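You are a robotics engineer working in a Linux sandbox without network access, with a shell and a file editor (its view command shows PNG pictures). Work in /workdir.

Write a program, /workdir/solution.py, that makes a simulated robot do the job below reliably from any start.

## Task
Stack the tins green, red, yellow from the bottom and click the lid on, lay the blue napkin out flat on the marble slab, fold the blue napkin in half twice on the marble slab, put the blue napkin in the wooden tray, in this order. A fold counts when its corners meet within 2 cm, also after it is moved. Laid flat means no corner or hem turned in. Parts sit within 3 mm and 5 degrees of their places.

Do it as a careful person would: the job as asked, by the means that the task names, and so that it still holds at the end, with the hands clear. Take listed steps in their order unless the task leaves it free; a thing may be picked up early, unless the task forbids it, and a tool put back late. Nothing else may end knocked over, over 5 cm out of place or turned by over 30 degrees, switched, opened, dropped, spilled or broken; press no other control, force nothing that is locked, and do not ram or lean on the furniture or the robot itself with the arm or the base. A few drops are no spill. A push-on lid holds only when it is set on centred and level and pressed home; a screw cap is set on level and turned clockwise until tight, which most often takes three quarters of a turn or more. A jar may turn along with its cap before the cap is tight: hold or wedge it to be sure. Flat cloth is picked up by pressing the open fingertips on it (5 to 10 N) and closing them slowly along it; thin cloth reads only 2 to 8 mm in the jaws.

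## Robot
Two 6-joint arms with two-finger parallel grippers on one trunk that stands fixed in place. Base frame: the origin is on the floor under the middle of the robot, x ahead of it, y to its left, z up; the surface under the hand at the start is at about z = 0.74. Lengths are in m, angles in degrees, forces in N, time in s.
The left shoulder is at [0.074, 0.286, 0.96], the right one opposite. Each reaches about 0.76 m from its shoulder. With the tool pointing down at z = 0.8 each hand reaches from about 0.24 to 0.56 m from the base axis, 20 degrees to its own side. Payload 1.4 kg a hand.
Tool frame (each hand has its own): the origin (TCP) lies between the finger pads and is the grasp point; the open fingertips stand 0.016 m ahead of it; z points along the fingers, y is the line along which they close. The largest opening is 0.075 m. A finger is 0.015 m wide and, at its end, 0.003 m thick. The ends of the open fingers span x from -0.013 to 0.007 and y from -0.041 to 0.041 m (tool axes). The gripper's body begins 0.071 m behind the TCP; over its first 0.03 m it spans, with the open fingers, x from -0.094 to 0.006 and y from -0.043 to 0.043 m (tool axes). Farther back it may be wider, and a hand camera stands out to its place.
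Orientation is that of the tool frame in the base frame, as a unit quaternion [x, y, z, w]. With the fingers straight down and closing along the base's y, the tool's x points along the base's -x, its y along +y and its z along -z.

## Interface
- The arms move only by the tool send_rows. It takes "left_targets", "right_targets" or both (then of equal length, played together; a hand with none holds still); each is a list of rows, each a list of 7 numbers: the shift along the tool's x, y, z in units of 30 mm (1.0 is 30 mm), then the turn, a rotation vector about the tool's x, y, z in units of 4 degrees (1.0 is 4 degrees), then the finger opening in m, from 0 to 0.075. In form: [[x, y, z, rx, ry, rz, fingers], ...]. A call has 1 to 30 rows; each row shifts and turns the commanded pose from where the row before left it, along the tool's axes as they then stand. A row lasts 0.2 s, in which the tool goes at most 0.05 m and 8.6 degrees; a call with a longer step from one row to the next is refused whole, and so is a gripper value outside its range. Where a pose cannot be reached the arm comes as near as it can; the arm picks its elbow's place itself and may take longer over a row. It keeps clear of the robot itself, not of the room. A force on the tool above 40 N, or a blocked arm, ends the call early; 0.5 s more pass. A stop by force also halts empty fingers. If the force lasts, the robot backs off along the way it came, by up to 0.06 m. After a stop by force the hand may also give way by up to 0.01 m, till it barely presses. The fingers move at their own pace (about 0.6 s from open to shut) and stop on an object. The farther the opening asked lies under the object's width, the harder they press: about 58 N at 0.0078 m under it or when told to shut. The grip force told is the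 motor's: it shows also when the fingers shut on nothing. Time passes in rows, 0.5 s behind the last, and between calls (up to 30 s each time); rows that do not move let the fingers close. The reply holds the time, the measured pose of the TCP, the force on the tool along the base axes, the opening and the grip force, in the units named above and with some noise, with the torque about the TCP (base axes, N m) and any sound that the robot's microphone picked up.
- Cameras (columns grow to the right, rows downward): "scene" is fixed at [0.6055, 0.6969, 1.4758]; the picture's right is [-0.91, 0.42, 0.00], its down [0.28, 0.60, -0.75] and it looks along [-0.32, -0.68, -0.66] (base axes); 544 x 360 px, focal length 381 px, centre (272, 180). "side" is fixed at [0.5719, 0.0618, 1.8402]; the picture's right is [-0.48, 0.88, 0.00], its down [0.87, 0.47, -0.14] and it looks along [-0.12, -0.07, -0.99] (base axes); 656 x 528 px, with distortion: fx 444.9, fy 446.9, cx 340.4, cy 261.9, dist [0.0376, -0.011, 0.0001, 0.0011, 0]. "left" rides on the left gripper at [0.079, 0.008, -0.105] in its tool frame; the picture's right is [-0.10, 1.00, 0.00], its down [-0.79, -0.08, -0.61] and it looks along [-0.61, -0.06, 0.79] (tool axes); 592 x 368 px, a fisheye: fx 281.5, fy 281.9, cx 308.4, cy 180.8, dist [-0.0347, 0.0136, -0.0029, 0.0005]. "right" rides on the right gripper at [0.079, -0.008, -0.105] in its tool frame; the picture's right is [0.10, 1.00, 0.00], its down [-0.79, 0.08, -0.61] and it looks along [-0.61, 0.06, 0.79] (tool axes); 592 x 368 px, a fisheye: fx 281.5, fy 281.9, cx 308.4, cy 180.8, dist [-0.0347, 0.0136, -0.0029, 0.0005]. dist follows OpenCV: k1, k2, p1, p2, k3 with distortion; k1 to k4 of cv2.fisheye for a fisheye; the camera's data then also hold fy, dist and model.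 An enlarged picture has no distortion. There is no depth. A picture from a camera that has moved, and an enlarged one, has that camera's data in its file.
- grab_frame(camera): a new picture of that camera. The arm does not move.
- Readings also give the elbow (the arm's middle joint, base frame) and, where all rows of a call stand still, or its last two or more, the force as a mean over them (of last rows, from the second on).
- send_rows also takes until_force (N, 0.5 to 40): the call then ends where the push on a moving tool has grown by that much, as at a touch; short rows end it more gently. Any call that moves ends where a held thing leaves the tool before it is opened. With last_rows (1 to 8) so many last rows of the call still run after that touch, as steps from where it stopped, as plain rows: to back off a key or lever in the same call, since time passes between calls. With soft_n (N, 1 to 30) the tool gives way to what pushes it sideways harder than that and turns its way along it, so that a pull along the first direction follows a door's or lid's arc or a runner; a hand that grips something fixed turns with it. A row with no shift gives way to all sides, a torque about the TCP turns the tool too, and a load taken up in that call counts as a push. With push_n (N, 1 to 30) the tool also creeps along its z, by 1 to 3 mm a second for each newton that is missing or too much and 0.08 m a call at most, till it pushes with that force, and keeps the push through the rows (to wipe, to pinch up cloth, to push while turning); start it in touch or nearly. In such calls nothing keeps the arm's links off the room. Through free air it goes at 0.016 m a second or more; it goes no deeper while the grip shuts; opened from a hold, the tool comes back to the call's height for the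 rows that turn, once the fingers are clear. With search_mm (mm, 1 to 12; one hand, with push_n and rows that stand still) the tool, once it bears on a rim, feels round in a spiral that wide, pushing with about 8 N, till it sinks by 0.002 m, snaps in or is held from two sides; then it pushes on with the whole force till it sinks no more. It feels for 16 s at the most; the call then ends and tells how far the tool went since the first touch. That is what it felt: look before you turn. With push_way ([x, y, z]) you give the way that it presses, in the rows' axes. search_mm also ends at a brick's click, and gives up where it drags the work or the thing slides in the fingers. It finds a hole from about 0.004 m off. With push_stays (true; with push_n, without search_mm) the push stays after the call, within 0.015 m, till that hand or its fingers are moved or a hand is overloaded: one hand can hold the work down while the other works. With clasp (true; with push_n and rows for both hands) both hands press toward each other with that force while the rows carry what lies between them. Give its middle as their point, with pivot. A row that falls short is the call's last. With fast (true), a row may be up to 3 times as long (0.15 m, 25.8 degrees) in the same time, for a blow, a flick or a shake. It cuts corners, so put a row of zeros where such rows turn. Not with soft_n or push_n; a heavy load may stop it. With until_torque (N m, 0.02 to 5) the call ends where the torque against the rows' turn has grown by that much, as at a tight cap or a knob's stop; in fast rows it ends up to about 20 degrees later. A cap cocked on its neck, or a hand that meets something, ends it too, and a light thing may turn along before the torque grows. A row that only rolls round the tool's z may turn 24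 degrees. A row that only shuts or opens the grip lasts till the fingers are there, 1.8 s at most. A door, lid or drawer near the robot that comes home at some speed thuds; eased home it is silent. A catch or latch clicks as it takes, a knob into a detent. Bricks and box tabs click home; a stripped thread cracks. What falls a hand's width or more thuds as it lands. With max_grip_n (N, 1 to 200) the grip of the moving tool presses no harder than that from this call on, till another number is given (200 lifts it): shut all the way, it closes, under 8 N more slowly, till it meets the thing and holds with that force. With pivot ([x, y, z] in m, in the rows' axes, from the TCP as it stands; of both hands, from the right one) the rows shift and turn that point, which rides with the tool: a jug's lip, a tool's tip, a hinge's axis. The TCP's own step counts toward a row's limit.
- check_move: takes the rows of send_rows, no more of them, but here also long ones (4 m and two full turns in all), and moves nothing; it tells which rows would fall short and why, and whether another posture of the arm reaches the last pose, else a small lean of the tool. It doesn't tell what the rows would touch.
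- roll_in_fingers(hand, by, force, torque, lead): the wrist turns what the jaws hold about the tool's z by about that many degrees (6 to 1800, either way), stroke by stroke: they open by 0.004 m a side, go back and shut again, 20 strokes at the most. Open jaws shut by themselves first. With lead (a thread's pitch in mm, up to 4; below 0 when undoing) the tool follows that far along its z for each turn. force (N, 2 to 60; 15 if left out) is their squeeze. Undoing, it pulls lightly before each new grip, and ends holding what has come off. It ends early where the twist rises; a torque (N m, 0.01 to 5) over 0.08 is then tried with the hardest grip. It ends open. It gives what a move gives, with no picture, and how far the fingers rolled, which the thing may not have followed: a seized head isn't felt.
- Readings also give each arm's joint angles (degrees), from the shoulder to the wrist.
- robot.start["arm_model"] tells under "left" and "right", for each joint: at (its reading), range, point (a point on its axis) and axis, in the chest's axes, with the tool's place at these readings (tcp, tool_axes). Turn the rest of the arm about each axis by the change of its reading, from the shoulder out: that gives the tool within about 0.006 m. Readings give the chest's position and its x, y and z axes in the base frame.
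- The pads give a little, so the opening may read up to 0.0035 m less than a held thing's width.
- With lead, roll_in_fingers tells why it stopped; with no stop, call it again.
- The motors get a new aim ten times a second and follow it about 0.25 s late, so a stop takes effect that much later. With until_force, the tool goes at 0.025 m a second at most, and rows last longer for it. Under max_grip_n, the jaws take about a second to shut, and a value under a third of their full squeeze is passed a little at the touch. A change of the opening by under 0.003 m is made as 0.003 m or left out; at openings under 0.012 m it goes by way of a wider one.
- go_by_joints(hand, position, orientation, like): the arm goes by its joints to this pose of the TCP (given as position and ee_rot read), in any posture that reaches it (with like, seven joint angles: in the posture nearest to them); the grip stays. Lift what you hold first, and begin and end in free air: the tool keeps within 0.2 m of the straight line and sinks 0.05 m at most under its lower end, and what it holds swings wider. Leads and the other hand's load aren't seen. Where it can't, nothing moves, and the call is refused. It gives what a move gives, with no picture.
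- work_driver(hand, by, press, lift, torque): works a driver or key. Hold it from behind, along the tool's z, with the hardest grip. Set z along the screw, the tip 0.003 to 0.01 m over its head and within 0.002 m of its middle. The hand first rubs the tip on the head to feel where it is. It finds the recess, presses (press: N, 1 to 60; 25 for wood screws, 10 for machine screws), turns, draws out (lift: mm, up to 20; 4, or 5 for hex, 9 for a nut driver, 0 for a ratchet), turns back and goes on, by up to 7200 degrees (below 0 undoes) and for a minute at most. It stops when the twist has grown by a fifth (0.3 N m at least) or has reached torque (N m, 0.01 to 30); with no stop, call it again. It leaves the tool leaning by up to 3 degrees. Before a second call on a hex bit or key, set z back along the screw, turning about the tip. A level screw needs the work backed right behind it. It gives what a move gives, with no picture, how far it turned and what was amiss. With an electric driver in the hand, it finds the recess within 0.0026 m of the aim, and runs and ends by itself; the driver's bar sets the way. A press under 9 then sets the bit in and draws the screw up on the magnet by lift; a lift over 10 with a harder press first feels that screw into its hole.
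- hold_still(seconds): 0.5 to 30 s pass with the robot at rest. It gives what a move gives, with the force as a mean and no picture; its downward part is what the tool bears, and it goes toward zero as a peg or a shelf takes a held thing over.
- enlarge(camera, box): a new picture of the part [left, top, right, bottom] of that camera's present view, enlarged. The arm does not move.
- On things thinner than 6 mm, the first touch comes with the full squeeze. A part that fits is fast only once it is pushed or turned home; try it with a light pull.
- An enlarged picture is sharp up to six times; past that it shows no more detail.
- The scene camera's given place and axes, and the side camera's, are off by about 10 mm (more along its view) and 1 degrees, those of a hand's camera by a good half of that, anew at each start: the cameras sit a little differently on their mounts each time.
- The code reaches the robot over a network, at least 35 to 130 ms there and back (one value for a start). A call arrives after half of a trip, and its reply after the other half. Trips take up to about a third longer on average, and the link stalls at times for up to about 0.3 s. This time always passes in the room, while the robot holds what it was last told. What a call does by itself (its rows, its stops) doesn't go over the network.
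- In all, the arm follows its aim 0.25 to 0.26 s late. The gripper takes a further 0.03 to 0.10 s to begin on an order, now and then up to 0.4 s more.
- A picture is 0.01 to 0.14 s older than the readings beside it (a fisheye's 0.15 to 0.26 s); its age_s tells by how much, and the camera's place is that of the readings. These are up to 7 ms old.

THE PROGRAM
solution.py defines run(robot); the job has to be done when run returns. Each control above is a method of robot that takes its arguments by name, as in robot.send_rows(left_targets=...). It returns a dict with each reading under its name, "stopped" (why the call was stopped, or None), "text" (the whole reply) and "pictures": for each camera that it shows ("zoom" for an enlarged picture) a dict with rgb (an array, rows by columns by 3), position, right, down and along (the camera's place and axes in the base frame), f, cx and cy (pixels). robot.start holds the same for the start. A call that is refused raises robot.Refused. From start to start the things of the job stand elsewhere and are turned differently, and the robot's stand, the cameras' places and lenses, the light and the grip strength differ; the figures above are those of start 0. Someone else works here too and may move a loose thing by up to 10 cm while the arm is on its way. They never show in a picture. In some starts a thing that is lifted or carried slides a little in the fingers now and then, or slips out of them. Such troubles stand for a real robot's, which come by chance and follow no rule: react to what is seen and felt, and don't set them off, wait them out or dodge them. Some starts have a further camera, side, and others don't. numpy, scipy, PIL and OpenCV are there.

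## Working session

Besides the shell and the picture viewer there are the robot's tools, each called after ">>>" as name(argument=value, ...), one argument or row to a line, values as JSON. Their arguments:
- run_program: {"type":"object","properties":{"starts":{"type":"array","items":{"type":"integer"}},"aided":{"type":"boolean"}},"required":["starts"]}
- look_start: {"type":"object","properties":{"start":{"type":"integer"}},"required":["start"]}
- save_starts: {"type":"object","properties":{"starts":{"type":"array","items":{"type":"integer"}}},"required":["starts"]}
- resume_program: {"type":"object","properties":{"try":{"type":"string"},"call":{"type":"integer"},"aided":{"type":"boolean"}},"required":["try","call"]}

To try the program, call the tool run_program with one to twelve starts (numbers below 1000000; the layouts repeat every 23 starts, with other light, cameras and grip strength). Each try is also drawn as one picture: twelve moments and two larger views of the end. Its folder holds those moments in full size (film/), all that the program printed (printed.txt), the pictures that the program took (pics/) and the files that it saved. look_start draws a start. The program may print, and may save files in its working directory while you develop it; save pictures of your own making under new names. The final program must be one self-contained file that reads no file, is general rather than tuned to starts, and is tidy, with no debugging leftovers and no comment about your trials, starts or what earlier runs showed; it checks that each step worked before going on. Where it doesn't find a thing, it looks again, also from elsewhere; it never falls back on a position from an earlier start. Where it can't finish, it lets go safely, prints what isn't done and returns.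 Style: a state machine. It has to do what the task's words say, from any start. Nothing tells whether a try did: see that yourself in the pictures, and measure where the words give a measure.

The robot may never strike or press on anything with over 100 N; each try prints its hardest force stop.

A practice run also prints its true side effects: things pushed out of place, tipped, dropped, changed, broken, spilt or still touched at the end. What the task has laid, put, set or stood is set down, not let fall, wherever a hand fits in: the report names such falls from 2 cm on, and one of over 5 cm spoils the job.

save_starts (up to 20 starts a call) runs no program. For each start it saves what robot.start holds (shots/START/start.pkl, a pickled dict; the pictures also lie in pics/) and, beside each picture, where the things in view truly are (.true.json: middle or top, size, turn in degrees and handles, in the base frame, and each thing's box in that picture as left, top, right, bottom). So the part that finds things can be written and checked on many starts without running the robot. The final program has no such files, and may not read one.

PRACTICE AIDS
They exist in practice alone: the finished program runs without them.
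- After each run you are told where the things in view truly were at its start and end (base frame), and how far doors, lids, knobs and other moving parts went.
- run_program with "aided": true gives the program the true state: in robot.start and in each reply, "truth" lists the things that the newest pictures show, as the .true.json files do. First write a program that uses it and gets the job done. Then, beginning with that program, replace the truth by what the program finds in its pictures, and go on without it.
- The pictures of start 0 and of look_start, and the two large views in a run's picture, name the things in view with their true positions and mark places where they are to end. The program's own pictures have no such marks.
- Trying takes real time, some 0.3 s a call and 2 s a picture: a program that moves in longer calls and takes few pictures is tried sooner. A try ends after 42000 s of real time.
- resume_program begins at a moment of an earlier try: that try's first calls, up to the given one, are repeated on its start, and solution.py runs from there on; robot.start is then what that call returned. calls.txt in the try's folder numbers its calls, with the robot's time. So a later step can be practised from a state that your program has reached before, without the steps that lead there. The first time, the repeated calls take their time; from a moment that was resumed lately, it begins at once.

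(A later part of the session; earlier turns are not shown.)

```bash
cd /workdir && cat src/e_napkin.py
```

```text
def within_reach(middle, sides, reach):
    """Draws a point between the hands towards the robot till neither hand is farther than reach from its arm's foot."""
    limits = [arm.chain.foot[0] + np.sqrt(reach ** 2 - (middle + side - arm.chain.foot)[1] ** 2) for arm, side in sides.items()]
    return np.r_[min(middle[0], *limits), middle[1:]]


class Napkin:
    """The napkin: how it lies, and how it is spread, folded and put away."""

    def __init__(self, rig):
        self.rig, self.hands = rig, ClothHands(rig)
        self.cloth, self.pale_hems = None, None
        self.spine = -AHEAD

    @property
    def bench(self):
        """The near middle of the place, in reach of both arms, where the napkin is spread."""
        x, y, z = self.rig.slab.centre
        return np.array([max(x - 0.13, 0.29), y - 0.12, z])

    @property
    def mat(self):
        """Where the middle of the flat napkin belongs: wholly on the slab, and as handy for both arms as that allows."""
        centre = self.rig.slab.centre
        return centre + np.clip(level(0.42 * AHEAD - centre), -0.015, 0.015)

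    @property
    def lane(self):
        """Where the middle of the doubled napkin belongs: easy to lay out and to fold again."""
        x, y, z = self.rig.slab.centre
        return np.array([np.clip(0.385, x - 0.09, x + 0.02), y - 0.015, z])

    # ------------------------------------------------------------ looking

    def ground(self, centre, reach):
        """A plan of the surface that cloth would lie on; it bridges the step round the slab."""
        plan, slab = Plan(centre, reach, 0.001), self.rig.slab
        bridge = slab.centre[2] - np.maximum(slab.beyond(plan.points) - 0.02, 0) / 3
        plan.points[..., 2] = np.maximum(self.rig.on_surface(plan.points)[..., 2], bridge)
        return plan

    def observe(self, centre, radius=0.21):
        """Looks with a free hand till all of the napkin has been seen, but for the end that the right hand may hold."""
        rig, holders, views = self.rig, self.hands.holders, []
        arm = rig.left if holders else rig.nearer(centre)
        if not holders:
            rig.rest(rig.other(arm))
        hidden = disc(centre, radius)
        while len(hidden) > 3 and len(views) < 4:
            views.append(rig.go_look(arm, rig.on_surface(np.r_[hidden, ring(centre, radius)])))
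            for top, width in (post for name, post in rig.posts.items() if name == "lid"):
                views[-1].cover(np.r_[ring(top, width + 0.004), ring(rig.on_surface(top), width + 0.004)])
            self.cloth = Cloth(self.ground(centre, 0.3), views)
            centre, hidden = self.cloth.centre, self.cloth.hidden
            if holders:
                hidden = hidden[hidden[:, 1] > self.cloth.outline[:, 1].max() - 0.15]

    def look_closer(self, arm, spot):
        """Renews the picture of the napkin round a spot by a view from straight above."""
        self.rig.rest(self.rig.other(arm))
        self.cloth = Cloth(self.cloth.plan, [self.rig.go_look(arm, disc(spot, 0.1)), *self.cloth.views])

    def search(self):
        """Finds the napkin where it was last seen, or else round the slab."""
        slab = self.rig.slab.centre
        zones = [slab + [0.1, -0.32, 0], slab, self.bench + 0.2 * AHEAD, slab + [0.1, 0.3, 0], slab + [0, -0.55, 0]]
        for zone in zones if self.cloth is None else [self.cloth.centre, *zones]:
            with contextlib.suppress(Setback):
                return self.observe(zone)
        raise Setback("the napkin is nowhere in sight")

    def locate_tray(self):
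        """Finds the tray where it was last seen, or else round the slab."""
        rig = self.rig
        zones = [rig.slab.centre + [x, y, 0] for x, y in ((0.1, 0.32), (0.2, 0.3), (0, 0.36), (0.1, -0.32))]
        for zone in zones if rig.tray is None else [rig.tray.centre, *zones]:
            zone = at_height(zone, rig.table + TRAY_HEIGHT)
            for _ in range(2):
                view = rig.go_look(rig.nearer(zone), disc(zone, 0.19))
                score, tray = find_tray(view, zone)
                if score > 0.55 and view.shows(tray.outline(4)).mean() > 0.8:
                    rig.tray = tray
                    return
                zone = tray.centre if score > 0.3 else zone
        raise Setback("the wooden tray is not in sight")

    def shows_near_hem(self):
        right, left = self.cloth.near_hem()
        return (0.2 if self.cloth.share > 0.52 else 0.26) < norm(left - right) < 0.335 and self.cloth.share > 0.45

    def has_shape(self, depth, width, slack):
        """Whether the napkin is a rectangle of these measures, with no hem or corner in by more than a slack."""
        corners = self.cloth.corners
        sides = np.roll(corners, -1, 0) - corners
        border = (corners + np.linspace(0, 1, 12)[:, None, None] * sides).reshape(-1, 3)
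        lacks = [depth, width] * 2 - norm(sides)
        return lacks.min() > -0.03 and max(lacks.max(), self.cloth.gaps(border).max()) < slack

    def is_nearly_flat(self):
        return self.cloth.share > 0.82 and self.has_shape(NAPKIN_SIDE, NAPKIN_SIDE, 0.085)

    def is_flat(self):
        return self.has_shape(0.307, 0.307, 0.011) and self.cloth.share > 0.995 and self.cloth.has_sharp_corners()

    def is_halved(self):
        return self.cloth.evenness > 0.47 and (self.has_shape(0.154, 0.311, 0.025) or self.has_shape(0.311, 0.154, 0.025))

    def lies_at(self, place):
        return norm(level(self.cloth.centre - place)) < 0.025 and abs(self.skew_to(self.rig.slab)) < 0.12

    def is_on_slab(self):
        return self.rig.slab.beyond(self.cloth.outline).max() < 0.003

    def is_quartered(self):
        return self.cloth.evenness > 0.47 and self.has_shape(0.154, 0.154, 0.025)

    def is_folded(self):
        return self.is_halved() or self.is_quartered()

    def is_in_tray(self):
        return self.rig.tray.beyond(self.cloth.outline).max() < 0

    # ------------------------------------------------------------ spreading

    def take_hem(self, arm, costs, keenness):
        """Pinches the outline where these costs and those of the pinch are least, and elsewhere while it catches several layers."""
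        cloth, hands = self.cloth, self.hands
        costs = costs + 30 * np.maximum(arm.distance(cloth.outline) - 0.6, 0)
        for thickest in (0.0028, 0.0028, np.inf):
            options = [(costs[i], Bite(cloth.outline[i], cloth.inward[i], keenness)) for i in np.argsort(costs)[:80:4]]
            bite = min(options, key=lambda option: option[0] + hands.plan_pinches({arm: option[1]})[1])[1]
            hands.pinch({arm: bite})
            if arm.opening < thickest:
                break
            hands.release([arm])
            costs = costs + 4 * (norm(cloth.outline - bite.edge) < 0.055)

    def take_corner(self, arm, peel=False):
        """Takes a hem beside what looks most like a free corner; to peel, and of a folded napkin, the top layer alone."""
        cloth = self.cloth
        if self.is_folded():
            return self.take_top_layer(arm, self.folded[0], unit(legs_of(self.folded)[0].sum(0)))
        if peel:
            best = np.argmax(cloth.cornerness - 10 * np.maximum(arm.distance(cloth.outline) - 0.6, 0))
            return self.take_top_layer(arm, cloth.outline[best], cloth.inward[best])
        merits = 3 * cloth.cornerness + 8 * norm(cloth.outline - cloth.centre)
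        tips = merits == ndimage.maximum_filter1d(merits, 21, mode="wrap")
        merits = merits[tips] + self.rig.random.normal(0, 0.3, tips.sum())
        costs = (50 * np.abs(cdist(cloth.outline, cloth.outline[tips]) - 0.03) - merits).min(1)
        return self.take_hem(arm, costs - cloth.hemness, 0.7)

    def take_top_layer(self, arm, corner, inward):
        """Takes a ridge near a corner by its crest, higher up each time that a lower layer comes with it."""
        for lift, thickest in (0.009, 0.002), (0.012, 0.002), (0.014, 0.0023), (0.01, 0.0066):
            across = yawed(self.rig.random.choice([-1, 1]) * np.pi / 4) @ inward
            bites = {arm: Bite.astride(corner + self.rig.random.uniform(0.05, 0.062) * inward, across, 0.042, 3.0)}
            self.hands.touch(bites, 6)
            if self.hands.gather(bites, lift, thickest):
                return
        raise Setback("the top layer did not come up")

    def is_in_reach(self):
        return self.rig.right.distance(self.folded[0] if self.is_folded() else self.cloth.outline).min() < 0.62

    def fetch(self):
        """Brings the napkin into the right arm's reach."""
        arm = self.rig.left
        self.rig.rest(self.rig.right)
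        self.take_corner(arm)
        self.hands.carry({arm: [arm.tip + 0.15 * UP, self.rig.slab.centre + 0.36 * UP, self.bench + [0.08, 0, 0.04]]})
        self.hands.release([arm])

    def draw_out(self, peel):
        """Lets the napkin hang from the right hand and drags it out to the right, so that a corner trails."""
        rig, arm, slab = self.rig, self.rig.right, self.rig.slab.centre
        start = np.array([self.bench[0] + 0.06, min(slab[1] + 0.13, 0.19), slab[2] + 0.42])
        end = rig.on_surface(start - min(0.52, start[1] + 0.43) * LEFT) + 0.03 * UP
        rig.rest(rig.left)
        self.take_corner(arm, peel)
        self.hands.carry({arm: [arm.tip + 0.15 * UP, at_height((arm.tip + start) / 2, start[2] - 0.01), *drape(start, end)]})
        self.observe(end + 0.31 * LEFT, 0.15)

    def stretch(self):
        """Takes a hem well up from the trailing corner with the left hand and lays the napkin away, folded askew."""
        rig, cloth = self.rig, self.cloth
        spokes = norm(cloth.outline - cloth.outline[norm(cloth.outline - rig.right.tip).argmax()])
        self.take_hem(rig.left, 25 * np.abs(spokes - 0.13) - 1.5 * cloth.hemness, 1.0)
        span = norm(rig.left.tip - rig.right.tip) + 0.02
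        sides = {rig.left: span / 2 * LEFT, rig.right: -span / 2 * LEFT}
        end = within_reach(self.bench + 0.28 * AHEAD + 0.04 * UP, sides, 0.7)
        way = drape(self.bench + 0.27 * UP, end)
        self.hands.carry({arm: [arm.tip + 0.12 * UP, *way + side] for arm, side in sides.items()})
        self.hands.release(sides)
        self.observe(end + [-0.1, 0.04, 0], 0.23)

    def put_down(self):
        """Lowers whatever the hands still hold onto the bench and lets go."""
        hands = self.hands
        hands.holders = [arm for arm in hands.holders if hands.holds_cloth(arm)]
        if hands.holders:
            try:
                middle = np.mean([arm.tip for arm in hands.holders], axis=0)
                if middle[2] > self.bench[2] + 0.07:
                    for arm in set(self.rig.arms) - set(hands.holders):
                        self.rig.rest(arm)
                    hands.carry({arm: [arm.tip - middle + self.bench + [0.12, 0, 0.04]] for arm in hands.holders})
            finally:
                hands.release(hands.holders)

    # ------------------------------------------------------------ laying flat

    def take_near_hem(self, goal):
        """Pinches the near hem with both hands; returns their offsets from its middle once it runs across, and the twist to that."""
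        rig = self.rig
        right, left = self.cloth.near_hem()
        along = unit(level(left - right))
        inward, twist = np.cross(along, UP), np.pi / 2 - bearing(along)
        plans = []
        for insets in itertools.product((0.038, 0.052, 0.066), repeat=2):
            bites = {rig.left: Bite(left - insets[0] * along, inward), rig.right: Bite(right + insets[1] * along, inward)}
            sides = {arm: (bite.edge - (left + right) / 2) @ along * LEFT for arm, bite in bites.items()}
            for arm, side in sides.items():
                bites[arm].later = self.hands.overturn(arm, goal + side, twist)
            plans.append((self.hands.plan_pinches(bites)[1] + 20 * sum(insets), bites, sides))
        _, bites, sides = min(plans, key=lambda plan: plan[0])
        self.hands.pinch(bites)
        return sides, twist

    def lay_flat(self):
        """Lets the napkin hang by its near hem beyond the slab and draws it out towards the robot."""
        slab = self.rig.slab.centre
        end = slab - (NAPKIN_SIDE / 2 - 0.03) * AHEAD + 0.028 * UP
        taut = min((NAPKIN_SIDE + 0.015) / norm(np.subtract(*self.cloth.near_hem())), 1.1)
        sides, twist = self.take_near_hem(end)
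        top = within_reach(slab + 0.26 * AHEAD + 0.31 * UP, sides, 0.74)
        way = np.array([top, *drape(top - 0.05 * UP, end + 0.03 * AHEAD), end])
        self.hands.carry({arm: [arm.tip + 0.14 * UP, *way + taut * side] for arm, side in sides.items()}, twist, 0.9, 0.04)
        self.hands.release(sides)
        self.observe(slab, 0.23)

    def skew_to(self, square):
        """The least twist that sets the napkin's sides along those of a square."""
        near_right, far_right, far_left, near_left = self.cloth.corners
        return wrap(square.yaw - bearing(far_right + far_left - near_right - near_left), np.pi / 2)

    def slide_to(self, place, twist, force=6):
        middle = self.cloth.corners.mean(0)
        self.hands.slide(middle, place, twist, bearing(place - middle), np.array([0.02, 0, 0.05, -0.05]) * self.cloth.share, force)
        self.spine = yawed(twist) @ self.spine
        self.observe(place, norm(self.cloth.corners - middle).max() + 0.015)
        self.spine = legs_of(self.folded)[0, 1]

    def worst_flaw(self):
        """Where the napkin falls shortest of its square: that spot of the outline, the side's outward direction, and by how much."""
        cloth = self.cloth
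        sides = np.roll(cloth.box, -1, 0) - cloth.box
        border = cloth.box[:, None] + np.linspace(0.02, 0.98, 25)[:, None] * sides[:, None]
        gaps = cloth.gaps(border.reshape(-1, 3)).reshape(4, -1) + np.maximum(0.305 - np.roll(norm(sides), 1), 0)[:, None]
        side = (gaps.max(1) + 2 * gaps.mean(1) + self.rig.random.normal([0, 0.002, -0.004, 0], 0.002)).argmax()
        spot = cloth.outline[norm(cloth.outline - border[side, gaps[side].argmax()]).argmin()]
        return spot, unit(np.cross(sides[side], UP)), gaps[side].max()

    def scrape(self):
        """Slides the worst side off a free edge of the slab and back, so that the edge turns out what is tucked under."""
        slab, (_, side, gap) = self.rig.slab, self.worst_flaw()
        outward = max(slab.outward([0, 2, 3]), key=lambda way: way @ (side + 0.3 * AHEAD))
        twist = wrap(bearing(outward) - bearing(side))
        beyond = slab.centre + min(0.065 + max(1.7 * gap, 0.04), 0.17) * outward - 0.025 * abs(twist) * LEFT
        self.hands.slide(self.cloth.corners.mean(0), beyond, twist, bearing(side), [0, 0.05, -0.05, 0.1, -0.1])
        self.hands.slide(beyond, slab.centre, 0.0, bearing(slab.centre - beyond), [0.1, 0.05, 0, -0.05, -0.1])
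        self.observe(slab.centre, 0.23)

    def sweep(self):
        """Brushes outward over the worst flaw, to turn out what lies folded on top."""
        spot, _, gap = self.worst_flaw()
        inward = unit(self.cloth.inward[norm(self.cloth.outline - spot) < 0.015].sum(0))
        self.hands.sweep(self.rig.nearer(spot), spot + min(gap + 0.025, 0.055) * inward, -inward)
        self.observe(self.cloth.centre, 0.23)

    def slack_line(self):
        """The right and left corner of a hem that lies in waves, or else of a diagonal that is shorter than the other, if any."""
        rig, corners = self.rig, self.cloth.corners
        spans = cdist(corners, corners)
        lacks = {(0, 3): NAPKIN_SIDE - spans[0, 3], (1, 2): NAPKIN_SIDE - spans[1, 2],
                 (0, 2): spans[1, 3] - spans[0, 2], (1, 3): spans[0, 2] - spans[1, 3]}
        return next(((right, left) for (right, left), lack in lacks.items()
                     if lack > 0.006 and rig.slab.beyond(corners[[right, left]]).max() < 0.005
                     and max(rig.right.distance(corners[right]), rig.left.distance(corners[left])) < 0.68), None)

    def smooth(self):
        """Pulls the slack line taut."""
        cloth, (right, left) = self.cloth, self.slack_line()
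        spots = {arm: cloth.tip(i) + 0.013 * legs_of(cloth.corners)[i].sum(0) for arm, i in zip(self.rig.arms, (left, right))}
        taut = 1.032 * NAPKIN_SIDE * (np.sqrt(2) if left - right == 2 else 1)
        self.hands.pull_apart(spots, taut - norm(cloth.tip(left) - cloth.tip(right)))
        self.observe(cloth.centre, 0.23)

    # ------------------------------------------------------------ folding

    def take_middle_line(self, along, later):
        """Pinches up both ends of the middle line. Like the pale hem, it is the edge of a stripe, by which the hands find it."""
        rig, cloth, across = self.rig, self.cloth, np.cross(along, UP)
        beside = (np.sign(cloth.hem_tint(-across) - cloth.hem_tint(across)) * STRIPE_WIDTH / 2 - 0.0025) * across
        inward = {rig.left: -along, rig.right: along}
        ends = cloth.outline[np.abs((cloth.outline - cloth.corners.mean(0)) @ across) < 0.015]
        spots = {arm: np.median(ends[(ends - cloth.centre) @ way < 0], 0) + 0.012 * way for arm, way in inward.items()}

        def shift(views, arm, point):
            return nearest_stripe(views, point + beside + 0.009 * inward[arm], across)

        bites = {arm: Bite.astride(spot + shift(cloth.views, arm, spot), across, 0.028) for arm, spot in spots.items()}
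        for arm, bite in bites.items():
            bite.later = later[arm]
        self.hands.touch(bites, 7, lambda arm: shift([rig.snapshot(arm, ring(arm.tip, 0.05))], arm, arm.tip))
        if not self.hands.gather(bites):
            raise Setback("the middle line did not come up in a clean ridge")

    def mismatch(self, index, pale_hems):
        """How far the top layer's corner lies from a corner of the folded napkin."""
        self.look_closer(self.rig.nearer(self.folded[index]), self.folded[index])
        return self.cloth.mismatch(self.folded[index], legs_of(self.folded)[index], pale_hems)

    def landing_mismatch(self, arm):
        """The same for the corner that trails from a hand which is laying the halves out."""
        index, inward = (2, -LEFT) if arm is self.rig.left else (1, LEFT)
        middle = self.rig.on_surface(arm.tip + 0.1 * AHEAD + 0.035 * inward)
        cloth = Cloth(self.ground(middle, 0.075), [self.rig.snapshot(arm, disc(middle, 0.11))])
        return cloth.mismatch(cloth.corners[index], legs_of(cloth.corners)[index], self.pale_hems[index])

    def land(self, top, way, sides):
        """Lowers the hanging halves from the top along a way, and anew while their corners do not come to lie together."""
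        for tolerance in (0.009, 0.01, 0.011, 0.012, np.inf):
            self.rig.wait(1.0)
            self.hands.carry({arm: way + side for arm, side in sides.items()})
            if max(map(self.landing_mismatch, sides)) <= tolerance:
                break
            self.hands.carry({arm: [at_height(way[-2], top[2]), top] + side for arm, side in sides.items()})

    def fold_once(self):
        """Lifts the napkin by its middle line and lays the hanging halves out together; returns by how much their corners miss."""
        rig, hands, corners = self.rig, self.hands, self.cloth.corners
        self.pale_hems = self.cloth.pale_hems()
        middle, along = corners.mean(0), unit(corners[2:].sum(0) - corners[:2].sum(0))
        sides = {rig.left: 0.146 * LEFT, rig.right: -0.146 * LEFT}
        top, twist = self.lane + [0.19, 0, 0.16], np.pi / 2 - bearing(along)
        rise = np.array([at_height(0.6 * middle + 0.4 * top, top[2] - 0.01), top])
        descent = np.r_[drape(top - [0.07, 0, 0.028], self.lane + [-0.055, 0, 0.015], 0.85), [self.lane + [-0.06, 0, 0.013]]]
        self.take_middle_line(along, {arm: hands.stiff_carry(arm, descent[-1:] + side, yawed(twist)) for arm, side in sides.items()})
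        hands.carry({arm: [arm.tip + 0.05 * UP, *rise + side] for arm, side in sides.items()}, twist)
        self.land(top, descent[:5], sides)
        hands.carry({arm: descent[5:] + side for arm, side in sides.items()}, 0.0, 0.6)
        hands.release(sides)
        self.spine = -AHEAD
        self.observe(self.lane, 0.2)
        return max(self.mismatch(index, self.pale_hems[index + 1, ::-1]) for index in (0, 1))

    @property
    def folded(self):
        """The folded napkin's corners on the slab's level, anticlockwise, ending with those of its last fold."""
        corners = at_height(self.cloth.corners, self.rig.slab.centre[2])
        return np.roll(corners, -np.argmax(unit(np.roll(corners, -1, 0) - corners) @ np.cross(self.spine, UP)), 0)

    def overhangs(self):
        """Whether the doubled napkin's near corners stick out from the slab enough for a grip, and too little to droop."""
        near, far = self.folded[:2]
        return 0.015 < self.rig.slab.beyond(near) < 0.0225 and abs(bearing(far - near) - 0.5) < 0.2

    def slide_out(self):
        """Turns the doubled napkin askew, and slides it till its near corners overhang the slab's right edge."""
        slab, corners = self.rig.slab, self.folded
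        twist = slab.yaw + np.radians(30) - bearing(corners[1] - corners[0])
        overhang = -0.02 if abs(twist) > 0.25 else 0.021 if slab.beyond(corners[0]) < 0.019 else 0.017
        goal = slab.centre + np.array([max(0.36 - slab.centre[0], -0.1), slab.side / 2 + overhang]) @ slab.outward([0, 3])
        self.slide_to(goal - yawed(twist) @ (corners[0] - corners.mean(0)), twist, 10)
        self.look_closer(self.rig.right, self.folded[0])

    def see_lower_corner(self, guess):
        """Looks from the left hand, past the lifted end, at the far end; returns its right corner and that corner's legs.

        Waves in the right hem mislead so low a view, so the corner is measured off from the crease.
        """
        middle = guess + [0.06, 0.08, 0]
        cloth = Cloth(self.ground(middle, 0.14), [self.rig.look(self.rig.left, disc(middle, 0.2))])
        front = cloth.outline[:, 0] > cloth.outline[:, 0].max() - 0.04
        crease_end = max(cloth.outline[front], key=lambda point: point @ (AHEAD + LEFT))
        start, end = fit_line(cloth.outline[front & (cloth.inward[:, 0] < -0.8)], crease_end - 0.12 * LEFT, crease_end)
        legs = unit([np.cross(UP, end - start), end - start])
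        back, leftward = legs @ (cloth.outline - start).T
        return start + (leftward[back < 0.035].max(initial=0.08) - 0.145) * legs[1], legs

    def review_lower_corner(self, corner, legs):
        """Corrects that corner sideways by the right hand's view, the more the steeper it is."""
        view = self.rig.look(self.rig.right, disc(corner, 0.12))
        seen = Cloth(self.ground(corner + 0.04 * legs[1], 0.09), [view]).sharpen(corner, legs)
        return corner + 0.85 * unit(view.eye - corner)[2] * ((seen - corner) @ legs[1]) * legs[1]

    def fold_twice(self):
        """Turns the near end over onto the far one, held at its corners and at its crease; returns by how much the corners miss."""
        rig, hands, slab = self.rig, self.hands, self.rig.slab
        near, far, _, crease_end = corners = self.folded
        (onward, leftward), _, _, (crease, _) = legs_of(corners)
        goal = np.r_[max(0.46, slab.centre[0]), slab.centre[1] - 0.125, slab.centre[2]]
        slants = {rig.right: hands.scoop(rig.right, near, legs_of(corners)[0], goal), rig.left: -0.85}
        inward = yawed(slants[rig.left]) @ crease
        hands.pinch({rig.left: Bite(crease_end + 0.021 * (crease - leftward) - 0.03 * inward, inward, 20.0, 0.03,
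                                    np.radians((3, 1.5, 4.5)[hands.misses % 3]), hands.overturn(rig.left, goal + 0.14 * LEFT, 1.0))})
        gathered = {rig.left: [-0.007, 0.005], rig.right: [-0.004, -0.005]}
        holds = {arm: level(arm.tip - near) @ np.linalg.pinv([onward, leftward]) + gathered[arm] for arm in rig.arms}

        def lead(corner, legs, pace, *stations):
            hands.turn_over({arm: corner + hold @ legs for arm, hold in holds.items()}, slants, -legs[0], pace, stations)

        lead(goal, [-AHEAD, LEFT], 0.025, [-0.17, 0.04, 50], [-0.18, 0.09, 60], [-0.18, 0.13, 70], [-0.18, 0.175, 80], [-0.16, 0.155, 86])
        corner, legs = self.see_lower_corner(goal)
        drift = np.r_[np.clip((goal + 0.04 * LEFT - corner) @ legs[0], -0.03, 0.03), 0.008, 0]
        lead(goal + drift, [-AHEAD, LEFT], 0.02, [-0.135, 0.153, 92], [-0.11, 0.137, 100], [-0.088, 0.116, 110], [-0.068, 0.094, 115])
        corner, legs = self.see_lower_corner(goal)
        corner = self.review_lower_corner(corner, legs)
        lead(corner, legs, 0.015, [-0.05, 0.07, 120], [-0.034, 0.047, 120], [-0.018, 0.026, 120], [-0.003, 0.009, 120])
        hands.release([rig.left])
        hands.release([rig.right])
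        self.spine = legs[0]
        self.observe(corner + NAPKIN_SIDE / 4 * legs.sum(0), 0.13)
        return self.mismatch(0, self.pale_hems[0])

    # ------------------------------------------------------------ putting away

    @property
    def trayward(self):
        """The direction along the tray's sides that leads from the slab into it."""
        return max(self.rig.tray.outward(np.arange(4)), key=lambda out: out @ (self.rig.tray.centre - self.rig.slab.centre))

    def line_up(self):
        """Slides the packet to where the slab lies straight before the tray, and turns its last fold that way."""
        slab, tray, corners = self.rig.slab, self.rig.tray, self.folded
        twist = wrap(bearing(self.trayward) - bearing(corners[2:].mean(0) - corners.mean(0)))
        place = tray.centre - (self.trayward @ (tray.centre - slab.centre) - 0.06) * self.trayward
        self.slide_to(slab.centre + np.clip(level(place - slab.centre), -0.11, 0.11), twist, 10)

    def put_away(self):
        """Pinches the packet across its last fold and draws it over the rim, that fold first; returns by how much its corners miss."""
        rig, tray = self.rig, self.rig.tray
        arm, corners, onward = rig.nearer(tray.centre), self.folded, self.trayward
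        edge = corners[2:].mean(0)
        spoke = edge - corners.mean(0)
        twist = wrap(bearing(onward) - bearing(spoke))
        end = at_height(tray.centre + (norm(spoke) - 0.008) * onward, rig.table + TRAY_FLOOR + 0.01)
        way = end + np.array([[-0.26, 0.025], [-0.2, 0.045], [-0.14, 0.055], [-0.09, 0.05], [-0.045, 0.035], [0, 0]]) @ [onward, UP]
        way = way[(way - edge) @ onward >= min((end - edge) @ onward, 0)]
        bite = Bite(edge, -unit(spoke), 20.0, 0.022 + 0.003 * (self.hands.misses % 3), np.radians(8),
                    self.hands.stiff_carry(arm, way, yawed(twist)))
        self.hands.pinch({arm: bite})
        self.hands.carry({arm: [arm.tip + 0.02 * UP + 0.01 * onward, *way]}, twist, 0.0, 0.015, 100)
        self.hands.release([arm])
        self.spine = onward
        self.observe(tray.centre, 0.16)
        return self.mismatch(0, self.pale_hems[0])
```

```bash
cd /workdir && cat src/e_cloth.py src/f_job.py
```

```text
# ---------------------------------------------------------------- handling cloth

@dataclass
class Bite:
    """A pinch at the cloth's edge: the point on the edge, the direction into the cloth, and how much that direction matters."""
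    edge: np.ndarray
    inward: np.ndarray
    keenness: float = 3.0
    depth: float = 0.028
    dip: float = np.radians(2)
    later: callable = lambda poses, yaws: 0

    @classmethod
    def astride(cls, point, across, width, keenness=30.0):
        """A pinch with both fingertips on the cloth, which raises a ridge through a point."""
        return cls(point - (width / 2 - 0.01) * across, across, keenness, width - 0.01, 0.0)

    @property
    def width(self):
        return self.depth + 0.01

    @property
    def middle(self):
        return self.edge + (self.depth - self.width / 2) * self.inward


def drape(start, end, curve=1.25):
    """Points from a high start to a low end along which hanging cloth is laid out without slack."""
    heights = np.linspace(1, 0, 7)[:, None]
    return end + level(start - end) * heights ** curve + (start - end) * UP * heights


def flap_pose(tip, onward, side, slant, angle):
    """The pose of a hand, its camera to one side, that took cloth at a slant to the onward direction and has turned it over by an angle."""
    upright = hand_pose(tip, bearing(onward) + side * np.pi / 2, np.clip(slant, -1, 1), bearing(onward) + np.pi / 2)
    return pose(turn((angle - np.pi / 2)[..., None] * np.cross(UP, onward)) @ upright[..., :3, :3], tip)


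class ClothHands:
    """Pinching cloth up, carrying it and letting it go, with one hand or both."""

    def __init__(self, rig):
        self.rig = rig
        self.holders, self.misses = [], 0

    # ------------------------------------------------------------ planning

    def pinch_options(self, arm, bite, other_balls):
        """The cheapest hand poses for a bite, the outer fingertip a little the lower, and their costs."""
        rolls, tilts = np.radians(combinations(np.arange(-112.5, 113, 7.5), np.arange(-42, 46, 6)))
        yaws = arm.outward(bite.middle) + rolls + wrap(bearing(bite.inward) - arm.outward(bite.middle), np.radians(7.5))
        fingertips = bite.middle + np.array([-1, 1])[:, None, None] * bite.width / 2 * heading(yaws + np.pi / 2)
        surfaces = self.rig.on_surface(np.concatenate([fingertips + offset for offset in ring(0, 0.012, 4)]))[..., 2]
        lowest_edge = np.clip(0.05 * tilts, -0.008, 0.006)[:, None] * AHEAD
        middles = at_height(fingertips.mean(0), surfaces.max(0) + bite.width / 2 * np.sin(bite.dip))
        poses = hand_pose(middles, yaws, tilts) @ pose(np.eye(3), -lowest_edge)
        poses[:, :3, :3] = turn(bite.dip * np.cross(bite.inward, UP)) @ poses[:, :3, :3]
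        askew = wrap(yaws + np.pi / 2 - bearing(bite.inward), np.pi)
        costs = (sum(self.rig.strain(arm, shifted(poses, lift * UP), 0.04, other_balls=other_balls) for lift in (0, 0.035))
                 + bite.keenness * askew ** 2 + bite.later(poses, yaws) + tilts ** 2 + 0.02 * rolls ** 2 + 200 * np.ptp(surfaces, axis=0))
        cheapest = np.argsort(costs)[:100]
        return poses[cheapest], costs[cheapest]

    def plan_pinches(self, bites):
        """A pose for each hand's bite, and their cost."""
        other_balls = NO_ARM if len(bites) == 2 else None
        poses, costs = zip(*(self.pinch_options(arm, bite, other_balls) for arm, bite in bites.items()))
        total = costs[0]
        if len(bites) == 2:
            first, second = (arm.balls(arm.solve(options)[0], 0.04) for arm, options in zip(bites, poses))
            apart = arms_apart(first[:, None], second)
            total = costs[0][:, None] + costs[1] + np.where(apart > 0.012, np.maximum(1 - apart / 0.04, 0), np.inf)
        picks = np.unravel_index(total.argmin(), total.shape)
        return {arm: options[pick] for arm, options, pick in zip(bites, poses, picks)}, total.min()

    @staticmethod
    def overturn(arm, goal, twist):
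        """The cost of pinching so that the wrist is overturned once it has made a twist on its way to a goal."""
        return lambda poses, yaws: 3 * np.maximum(np.abs(yaws + twist - arm.outward(goal)) - 1.85, 0) ** 2

    def stiff_carry(self, arm, way, turned):
        """The cost of pinching so that the hand, once turned, cannot keep its attitude along a way."""
        return lambda poses, yaws: 3 * np.minimum(self.rig.strain(arm, pose(turned @ poses[:, :3, :3], way[:, None]), 0.025, (), NO_ARM), 2).mean(0)

    def nearest_route(self, arm, wishes, other_balls=None, rigour=5):
        """Hand poses at the wished places; where reach and room demand it they lean about the held edge, or else wring it."""
        steps = np.array([-75, -58, -42, -28, -16, -7, 0, 7, 16, 28, 42, 58, 75])
        rolls, slants, leans = np.radians(combinations(steps[1:-1], steps, np.arange(-78, 79, 13)))
        closing = wishes[:, None, :3, 1]
        turns = yawed(rolls) @ turn(leans[:, None] * unit(np.cross(UP, closing))) @ turn(slants[:, None] * closing)
        options = pose(turns @ wishes[:, None, :3, :3], wishes[:, None, :3, 3])
        late = 8 * np.linspace(0, 1, len(wishes))[:, None] ** 8
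        costs = (0.5 + late) * leans ** 2 + (rigour + late) * (rolls ** 2 + slants ** 2) + 100 * (arm.chain.solve(options)[1] < 0)
        kept = np.arange(len(wishes))[:, None], np.argsort(costs)[:, :600]
        costs = costs[kept] + 3 * self.rig.strain(arm, options[kept], 0.025, other_balls=other_balls)
        return self.rig.cheapest_route(arm, options[kept], costs, arm.pose)

    def nearest_routes(self, wishes, rigour):
        """The same for all holding hands, which keep clear of each other."""
        plans = []
        for order in itertools.permutations(wishes):
            routes, total, balls = {}, 0.0, None if len(wishes) == 1 else NO_ARM
            for arm in order:
                routes[arm], cost = self.nearest_route(arm, wishes[arm], balls, rigour)
                total, balls = total + cost, arm.balls(arm.solve(routes[arm])[0], 0.025)[:, None]
            plans.append((routes, total))
        routes, total = min(plans, key=lambda plan: plan[1])
        if np.isinf(total):
            raise Setback("no free way for the napkin")
        return routes

    def plan_carry(self, ways, twist, lean, rigour):
        """Routes through each hand's points; the hands turn by twist and end leaning into the last leg."""
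        ways = {arm: np.array([arm.tip, *way]) for arm, way in ways.items()}
        legs = np.diff(list(ways.values()), axis=1)
        counts = np.ceil(norm(legs).max(0) / 0.044).astype(int)
        shares = np.linspace(0, 1, counts.sum() + 1)[1:]
        lean_axis = np.cross(UP, unit(level(legs[:, -1].sum(0))))
        turns = turn(lean * shares[:, None] ** 2 * lean_axis) @ yawed(twist * np.minimum(2 * shares, 1))
        wishes = {arm: pose(turns @ arm.pose[:3, :3],
                            np.concatenate([np.linspace(a, b, n + 1)[1:] for a, b, n in zip(way, way[1:], counts)]))
                  for arm, way in ways.items()}
        return self.nearest_routes(wishes, rigour)

    # ------------------------------------------------------------ doing

    @staticmethod
    def holds_cloth(arm):
        return 0.0008 < arm.opening < 0.02

    def check_hold(self, arms):
        if not all(map(self.holds_cloth, arms)):
            raise Setback("the napkin slipped from the fingers")

    def touch(self, bites, force, misfit=lambda arm: np.zeros(3)):
        """Presses each hand's fingertips on the cloth at its bite, and again while misfit asks for a shift."""
        rig = self.rig
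        for other in map(rig.other, reversed(bites)):
            if other not in self.holders:
                rig.rest(other)
        poses, cost = self.plan_pinches(bites)
        if np.isinf(cost):
            raise Setback("the napkin cannot be reached there")
        for arm, target in poses.items():
            rig.travel(arm, shifted(target, 0.035 * UP - 0.025 * target[:3, 2]), bites[arm].width)
        over = {arm: shifted(target, 0.007 * UP) for arm, target in poses.items()}
        rig.follow({arm: [shifted(target, 0.025 * UP), target] for arm, target in over.items()}, 0.015)
        for leeway in (0.0016, 0.0016, 0.0021, 0.0026, np.inf):
            rig.settle(over, 0.0012, 3)
            rig.press(dict.fromkeys(over, -force * UP), 2, 0.006)
            shifts = {arm: misfit(arm) for arm in over}
            over = {arm: shifted(over[arm], shift) for arm, shift in shifts.items() if norm(shift) > leeway}
            if not over:
                break
            rig.follow({arm: [shifted(arm.pose, 0.012 * UP), target] for arm, target in over.items()}, 0.015)

    def pinch(self, bites):
        """Shuts the fingertips slowly along the cloth, the inner ones staying put; after a miss they press harder."""
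        rig = self.rig
        self.touch(bites, 6 + 2 * (self.misses % 3))
        self.holders += bites
        rig.press({arm: 1.5 * bite.inward for arm, bite in bites.items()}, 1)
        shut = np.r_[np.linspace(0, 0.65, 7)[1:], 1]
        try:
            rig.send({arm: arm.shifted_aims(shut[:, None] * bite.width / 2 * bite.inward) for arm, bite in bites.items()},
                     {arm: (1 - shut) * bite.width for arm, bite in bites.items()})
        except Setback:
            rig.set_jaws(dict.fromkeys(bites, 0.0))
        self.misses = 0 if all(map(self.holds_cloth, bites)) else self.misses + 1
        if self.misses:
            self.release(bites)
            raise Setback("the cloth did not come up between the fingers")

    def gather(self, bites, lift=0.0, thickest=0.0066):
        """Raises a ridge between the pressing fingertips and shuts them on it, lifted by so much; returns whether they hold it.

        A ridge that is too thick is spread again.
        """
        rig = self.rig
        pressed = {arm: [arm.aim] * 4 for arm in bites}

        def brush(first, last):
            rig.send(pressed, {arm: np.linspace(first, last, 4) * bite.width for arm, bite in bites.items()})

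        self.holders += bites
        try:
            brush(0.825, 0.3)
        except Setback:
            brush(0.3, 0.3)
        if lift:
            rig.send({arm: [arm.solve(shifted(arm.pose, lift * UP))[0]] * 2 for arm in bites})
        rig.set_jaws(dict.fromkeys(bites, 0.0))
        if not all(self.holds_cloth(arm) and arm.opening < thickest for arm in bites):
            self.holders = []
            rig.swing({arm: aims[0] for arm, aims in pressed.items()}, 0.006)
            brush(0.3, 1)
            self.withdraw(bites)
        return bool(self.holders)

    def pull_apart(self, spots, growth):
        """Presses both hands' shut fingertips on the cloth and draws them apart till their span has grown by so much."""
        rig = self.rig
        outward = {arm: unit(level(spot - spots[rig.other(arm)])) for arm, spot in spots.items()}
        self.touch({arm: Bite.astride(spot, outward[arm], 0.0, 0.3) for arm, spot in spots.items()}, 6)
        span = norm(rig.left.tip - rig.right.tip) + growth
        for friction, most in (0.01, 0.025), *[(0.002, 0.007)] * 3:
            lack = span - norm(rig.left.tip - rig.right.tip)
            if lack > 0.002:
                steps = np.linspace(0, min(lack / 2 + friction, most), 4)[1:, None]
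                rig.send({arm: arm.shifted_aims(steps * outward[arm]) for arm in spots})
        rig.swing({arm: arm.solve(shifted(arm.pose, 0.002 * UP))[0] for arm in spots}, 0.015)
        self.withdraw(spots)

    def scoop(self, arm, corner, legs, goal):
        """Takes a corner that overhangs the slab by its faces, so that it can be turned over ahead onto a goal; returns the grip's slant."""
        rig, gape = self.rig, 0.03
        depth = min(0.015, 0.72 * (rig.slab.beyond(corner) - 0.003))
        sides, slants = combinations([-1, 1], np.radians(np.arange(20, 71, 5)))
        pointings = bearing(legs[0]) + slants
        grips = hand_pose(corner + 0.0115 * legs.sum(0) + 0.005 * UP, pointings + sides * np.pi / 2, np.radians(62), pointings)
        unders = pose(grips[:, :3, :3], at_height(corner + depth * legs.sum(0), rig.table)) @ pose(np.eye(3), -gape / 2 * sides[:, None] * LEFT)
        readies = shifted(unders, 0.003 * UP - 0.035 * heading(pointings))
        ends = flap_pose(goal + 0.015 * UP, AHEAD, sides, slants, np.radians(np.arange(70, 121, 5))[:, None])
        rig.rest(rig.other(arm))
        costs = (rig.strain(arm, shifted(np.array([unders, readies]), 0.04 * UP), gape).sum(0)
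                 - 0.3 * (arm.solve(ends)[1] > 4).sum(0) + 1.2 * np.abs(slants - 0.8))
        if np.isinf(costs.min()):
            raise Setback("the napkin's corner cannot be reached there")
        best = costs.argmin()
        ready, under, grip = readies[best], unders[best], grips[best]
        rig.travel(arm, shifted(ready, 0.05 * UP), gape)
        rig.follow({arm: [shifted(ready, 0.01 * UP), ready]}, 0.015)
        rig.settle({arm: ready}, 0.0012, 3)
        rig.send({arm: arm.pushing(blend(shifted(ready, -0.004 * UP), under, np.linspace(0, 1, 13)), -2.5 * UP)})
        self.holders.append(arm)
        rig.send({arm: [arm.solve(grip)[0]] * 2}, {arm: gape * np.array([0.7, 0.45])})
        rig.settle({arm: grip}, 0.0012, 3)
        rig.set_jaws({arm: 0.0})
        if not 0.0014 < arm.opening < 0.0066:
            self.release([arm])
            raise Setback("the fingers did not catch both layers")
        return slants[best]

    def sweep(self, arm, spot, outward):
        """Pins the cloth at a spot with one fingertip while the other, a little higher, brushes outward over it."""
        bite = Bite(spot, -outward, 10.0, 0.004, np.radians(-2))
        openings = np.linspace(bite.width, JAW_OPEN, 10)[1:]
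        self.touch({arm: bite}, 4)
        self.rig.send({arm: arm.shifted_aims(0.6 * (openings - bite.width)[:, None] * outward)}, {arm: openings})
        self.withdraw([arm])

    def carry(self, ways, twist=0.0, lean=0.0, pace=0.03, rigour=5):
        """Takes the holding hands through their points, pausing at the top."""
        routes = self.plan_carry(ways, twist, lean, rigour)
        heights = np.mean(list(routes.values()), axis=0)[:, 2, 3]
        stops = sorted({0, 1 + heights.argmax(), len(heights)})
        for first, last in zip(stops, stops[1:]):
            self.rig.follow({arm: route[first:last] for arm, route in routes.items()}, pace)
            self.check_hold(ways)

    def turn_over(self, origins, slants, onward, pace, stations):
        """Takes an end, which each hand took at a slant to the onward direction, through stations: how far onward
        and up from each hand's origin, and by how many degrees it is turned over."""
        steps, angles = np.array(stations)[:, :2] @ [onward, UP], np.radians(stations)[:, 2]
        sides = {arm: -np.sign(arm.pose[:3, 1] @ yawed(slant) @ onward) for arm, slant in slants.items()}
        routes = self.nearest_routes({arm: flap_pose(origins[arm] + steps, onward, sides[arm], slants[arm], angles) for arm in sides}, 10)
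        self.rig.follow(routes, pace)
        self.rig.settle({arm: route[-1] for arm, route in routes.items()}, 0.002, 2)
        self.check_hold(routes)

    def release(self, arms):
        """Opens the jaws and draws the fingers out backwards."""
        rig, arms = self.rig, list(arms)
        self.holders = [arm for arm in self.holders if arm not in arms]
        rig.set_jaws(dict.fromkeys(arms, 0.025))
        self.withdraw(arms)

    def withdraw(self, arms):
        steps = np.array([[0, 0.002], [0.012, 0.002], [0.024, 0.002], [0.035, 0.004], [0.04, 0.015], [0.04, 0.035]])
        self.rig.follow({arm: self.nearest_route(arm, shifted(arm.pose, steps @ [-arm.pose[:3, 2], UP]))[0]
                         for arm in arms}, 0.014)

    def plan_slide(self, arm, start, goal, twist, facing, leads):
        """The cost of sliding cloth with an arm, that arm, and its hand's poses."""
        rig, best_lead = self.rig, leads[0]
        yaws, tilts, leads = combinations(facing + np.radians(np.arange(0, 360, 15)), np.radians(np.arange(-40, 41, 10)), leads)
        shares = np.linspace(0, 1, int(max(norm(goal - start) / 0.014, abs(twist) / 0.08)) + 4)[:, None]
        chords = shares * np.sinc(shares * twist / 2 / np.pi) / np.sinc(twist / 2 / np.pi)
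        middles = start + chords[..., None] * (yawed((shares - 1) * twist / 2) @ (goal - start))
        tips = middles + leads[:, None] * heading(facing + shares * twist)
        floor = rig.on_surface(goal)[2]
        poses = hand_pose(at_height(tips, floor + 0.006), yaws + shares * twist, tilts)
        stations = poses[np.linspace(0, len(poses) - 1, 5).astype(int)]
        costs = (sum(rig.strain(arm, shifted(stations, lift * UP), JAW_OPEN, (), NO_ARM).sum(0) for lift in (0, 0.035))
                 + 2 * wrap(yaws - facing, np.pi) ** 2 + tilts ** 2 + 30 * np.abs(leads - best_lead)
                 + 10 * (rig.on_surface(tips + ring(0, 0.015, 4)[:, None, None])[..., 2] != floor).any(1).mean(0))
        return costs.min(), arm, poses[:, costs.argmin()]

    def slide(self, start, goal, twist, facing, leads, force=6):
        """Moves flat cloth like a sheet, its middle from start to goal, under open fingertips that face a bearing.

        They press at one of the leads ahead of its middle, the first if they can.
        """
        rig = self.rig
        cost, arm, poses = min((self.plan_slide(arm, start, goal, twist, facing, leads) for arm in rig.arms), key=lambda plan: plan[0])
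        if np.isinf(cost):
            raise Setback("the napkin cannot be slid there")
        rig.rest(rig.other(arm))
        rig.travel(arm, shifted(poses[0], 0.035 * UP))
        rig.go(arm, poses[0], 0.015)
        rig.settle({arm: poses[0]}, 0.0015, 2)
        rig.press({arm: -force * UP}, 3)
        track, touched = arm.pushing(poses, -force * UP), arm.tip
        rig.send({arm: track[1:] - track[0] + arm.aim})
        lag = level(poses[-1, :3, 3] - poses[0, :3, 3] + touched - arm.tip)
        rig.swing({arm: arm.aim + arm.pushing(shifted(poses[-1], lag), -force * UP) - track[-1]}, 0.012)
        rig.swing({arm: arm.solve(shifted(arm.pose, 0.002 * UP))[0]}, 0.015)
        rig.go(arm, shifted(poses[-1], 0.035 * UP), 0.015)


# ---------------------------------------------------------------- the job

class Job:
    """The state machine: each state is a method that returns the name of the next one."""

    AFTER_SETBACK = {"calibrate": "calibrate", "find_parts": "find_parts", "move_part": "find_parts"}
    PATIENCE = {"calibrate": 4, "find_parts": 10, "fold_once": 8, "finish": 3}
    REMEDIES = ("scrape", "sweep", "scrape", "smooth", "sweep", "scrape", "sweep")
    MOST_PULLS = 4

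    def __init__(self, robot):
        self.rig = Rig(robot)
        self.tiffin, self.napkin = Tiffin(self.rig), Napkin(self.rig)
        self.state, self.visits = "calibrate", collections.Counter()
        self.folds, self.draws, self.layings, self.remedies, self.pulls = 0, 0, 0, 0, 0

    def calibrate(self):
        self.rig.locate_slab()
        self.rig.calibrate()
        return "find_parts"

    def find_parts(self):
        if self.tiffin.next is None:
            return "find_napkin"
        self.tiffin.survey()
        return "move_part"

    def move_part(self):
        self.tiffin.move_next()
        return "move_part" if self.tiffin.next else "find_napkin"

    def find_napkin(self):
        self.napkin.search()
        return self.next_for_napkin()

    def next_for_napkin(self):
        """The state that follows from how the napkin lies; a fold only counts while the napkin keeps its shape."""
        napkin = self.napkin
        if self.folds == 2 and napkin.is_quartered():
            napkin.locate_tray()
            if napkin.is_in_tray():
                return "finish"
            return "tuck_in" if self.rig.tray.beyond(napkin.cloth.centre) < -0.055 else "line_up"
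        if self.folds == 1 and napkin.is_halved():
            return "fold_twice" if napkin.overhangs() else "slide_out"
        self.folds = 0
        if napkin.is_flat():
            if napkin.slack_line() and self.pulls < self.MOST_PULLS:
                return "smooth"
            return "fold_once" if napkin.lies_at(napkin.mat) and napkin.is_on_slab() else "slide_to_mat"
        if napkin.is_nearly_flat() and self.remedies < len(self.REMEDIES):
            self.remedies += 1
            return self.REMEDIES[self.remedies - 1]
        if napkin.shows_near_hem() and not napkin.is_folded() and self.layings < 2:
            return "lay_flat"
        return "draw_out" if napkin.is_in_reach() else "fetch"

    def fetch(self):
        self.napkin.fetch()
        return "find_napkin"

    def draw_out(self):
        stays_doubled = self.draws % 3 == 2 or self.layings and self.napkin.cloth.share < 0.55
        self.draws, self.layings, self.remedies, self.pulls = self.draws + 1, 0, 0, 0
        self.napkin.draw_out(peel=stays_doubled)
        return "stretch"

    def stretch(self):
        self.napkin.stretch()
        return self.next_for_napkin()

    def lay_flat(self):
        self.layings, self.remedies, self.pulls = self.layings + 1, 0, 0
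        self.napkin.lay_flat()
        return self.next_for_napkin()

    def scrape(self):
        self.napkin.scrape()
        return self.next_for_napkin()

    def sweep(self):
        self.napkin.sweep()
        return self.next_for_napkin()

    def smooth(self):
        if self.napkin.slack_line():
            self.pulls += 1
            self.napkin.smooth()
        return self.next_for_napkin()

    def slide_to_mat(self):
        self.pulls = self.MOST_PULLS
        self.napkin.slide_to(self.napkin.mat, self.napkin.skew_to(self.rig.slab))
        return self.next_for_napkin()

    def fold_once(self):
        self.folds = 1 if self.napkin.fold_once() <= FOLD_TOLERANCE else 0
        return self.next_for_napkin()

    def slide_out(self):
        self.napkin.slide_out()
        return self.next_for_napkin()

    def fold_twice(self):
        self.folds = 2 if self.napkin.fold_twice() <= FOLD_TOLERANCE else 0
        return self.next_for_napkin()

    def line_up(self):
        if self.rig.slab.beyond(self.napkin.cloth.centre) < -0.04:
            self.napkin.line_up()
        return "put_away" if self.napkin.is_quartered() else "find_napkin"

    def put_away(self):
        self.folds = 2 if self.napkin.put_away() <= FOLD_TOLERANCE else 0
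        return self.next_for_napkin()

    def tuck_in(self):
        self.napkin.slide_to(self.rig.tray.centre, self.napkin.skew_to(self.rig.tray), 10)
        return self.next_for_napkin()

    def finish(self):
        for arm in self.rig.arms:
            self.rig.rest(arm)
        return "done"

    def step(self):
        """Runs one state; after a setback the hands put down what they hold, and the robot looks again."""
        try:
            self.state = getattr(self, self.state)()
        except (Setback, self.rig.robot.Refused) as setback:
            self.report(setback)
            self.state = self.AFTER_SETBACK.get(self.state, "find_napkin")
            with contextlib.suppress(Setback, self.rig.robot.Refused):
                self.tiffin.put_back()
                self.napkin.put_down()

    def report(self, setback):
        print(f"Setback in {self.state}: {setback}")

    def left_to_do(self):
        stacking = ["click the lid on" if name == "lid" else f"stack the {name} tin" for name in PARTS[len(self.tiffin.stack):]]
        folding = ["lay the napkin flat and fold it", "fold the napkin a second time", "put the napkin in the tray"]
        return stacking + folding[self.folds:]

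    def run(self):
        while self.state != "done" and self.visits[self.state] < self.PATIENCE.get(self.state, 30):
            self.visits[self.state] += 1
            self.step()
        if self.state == "done":
            print("The job is done.")
            return
        with contextlib.suppress(Setback, self.rig.robot.Refused):
            self.finish()
        print("Not done: " + "; ".join(self.left_to_do()) + ".")


def run(robot):
    Job(robot).run()
```

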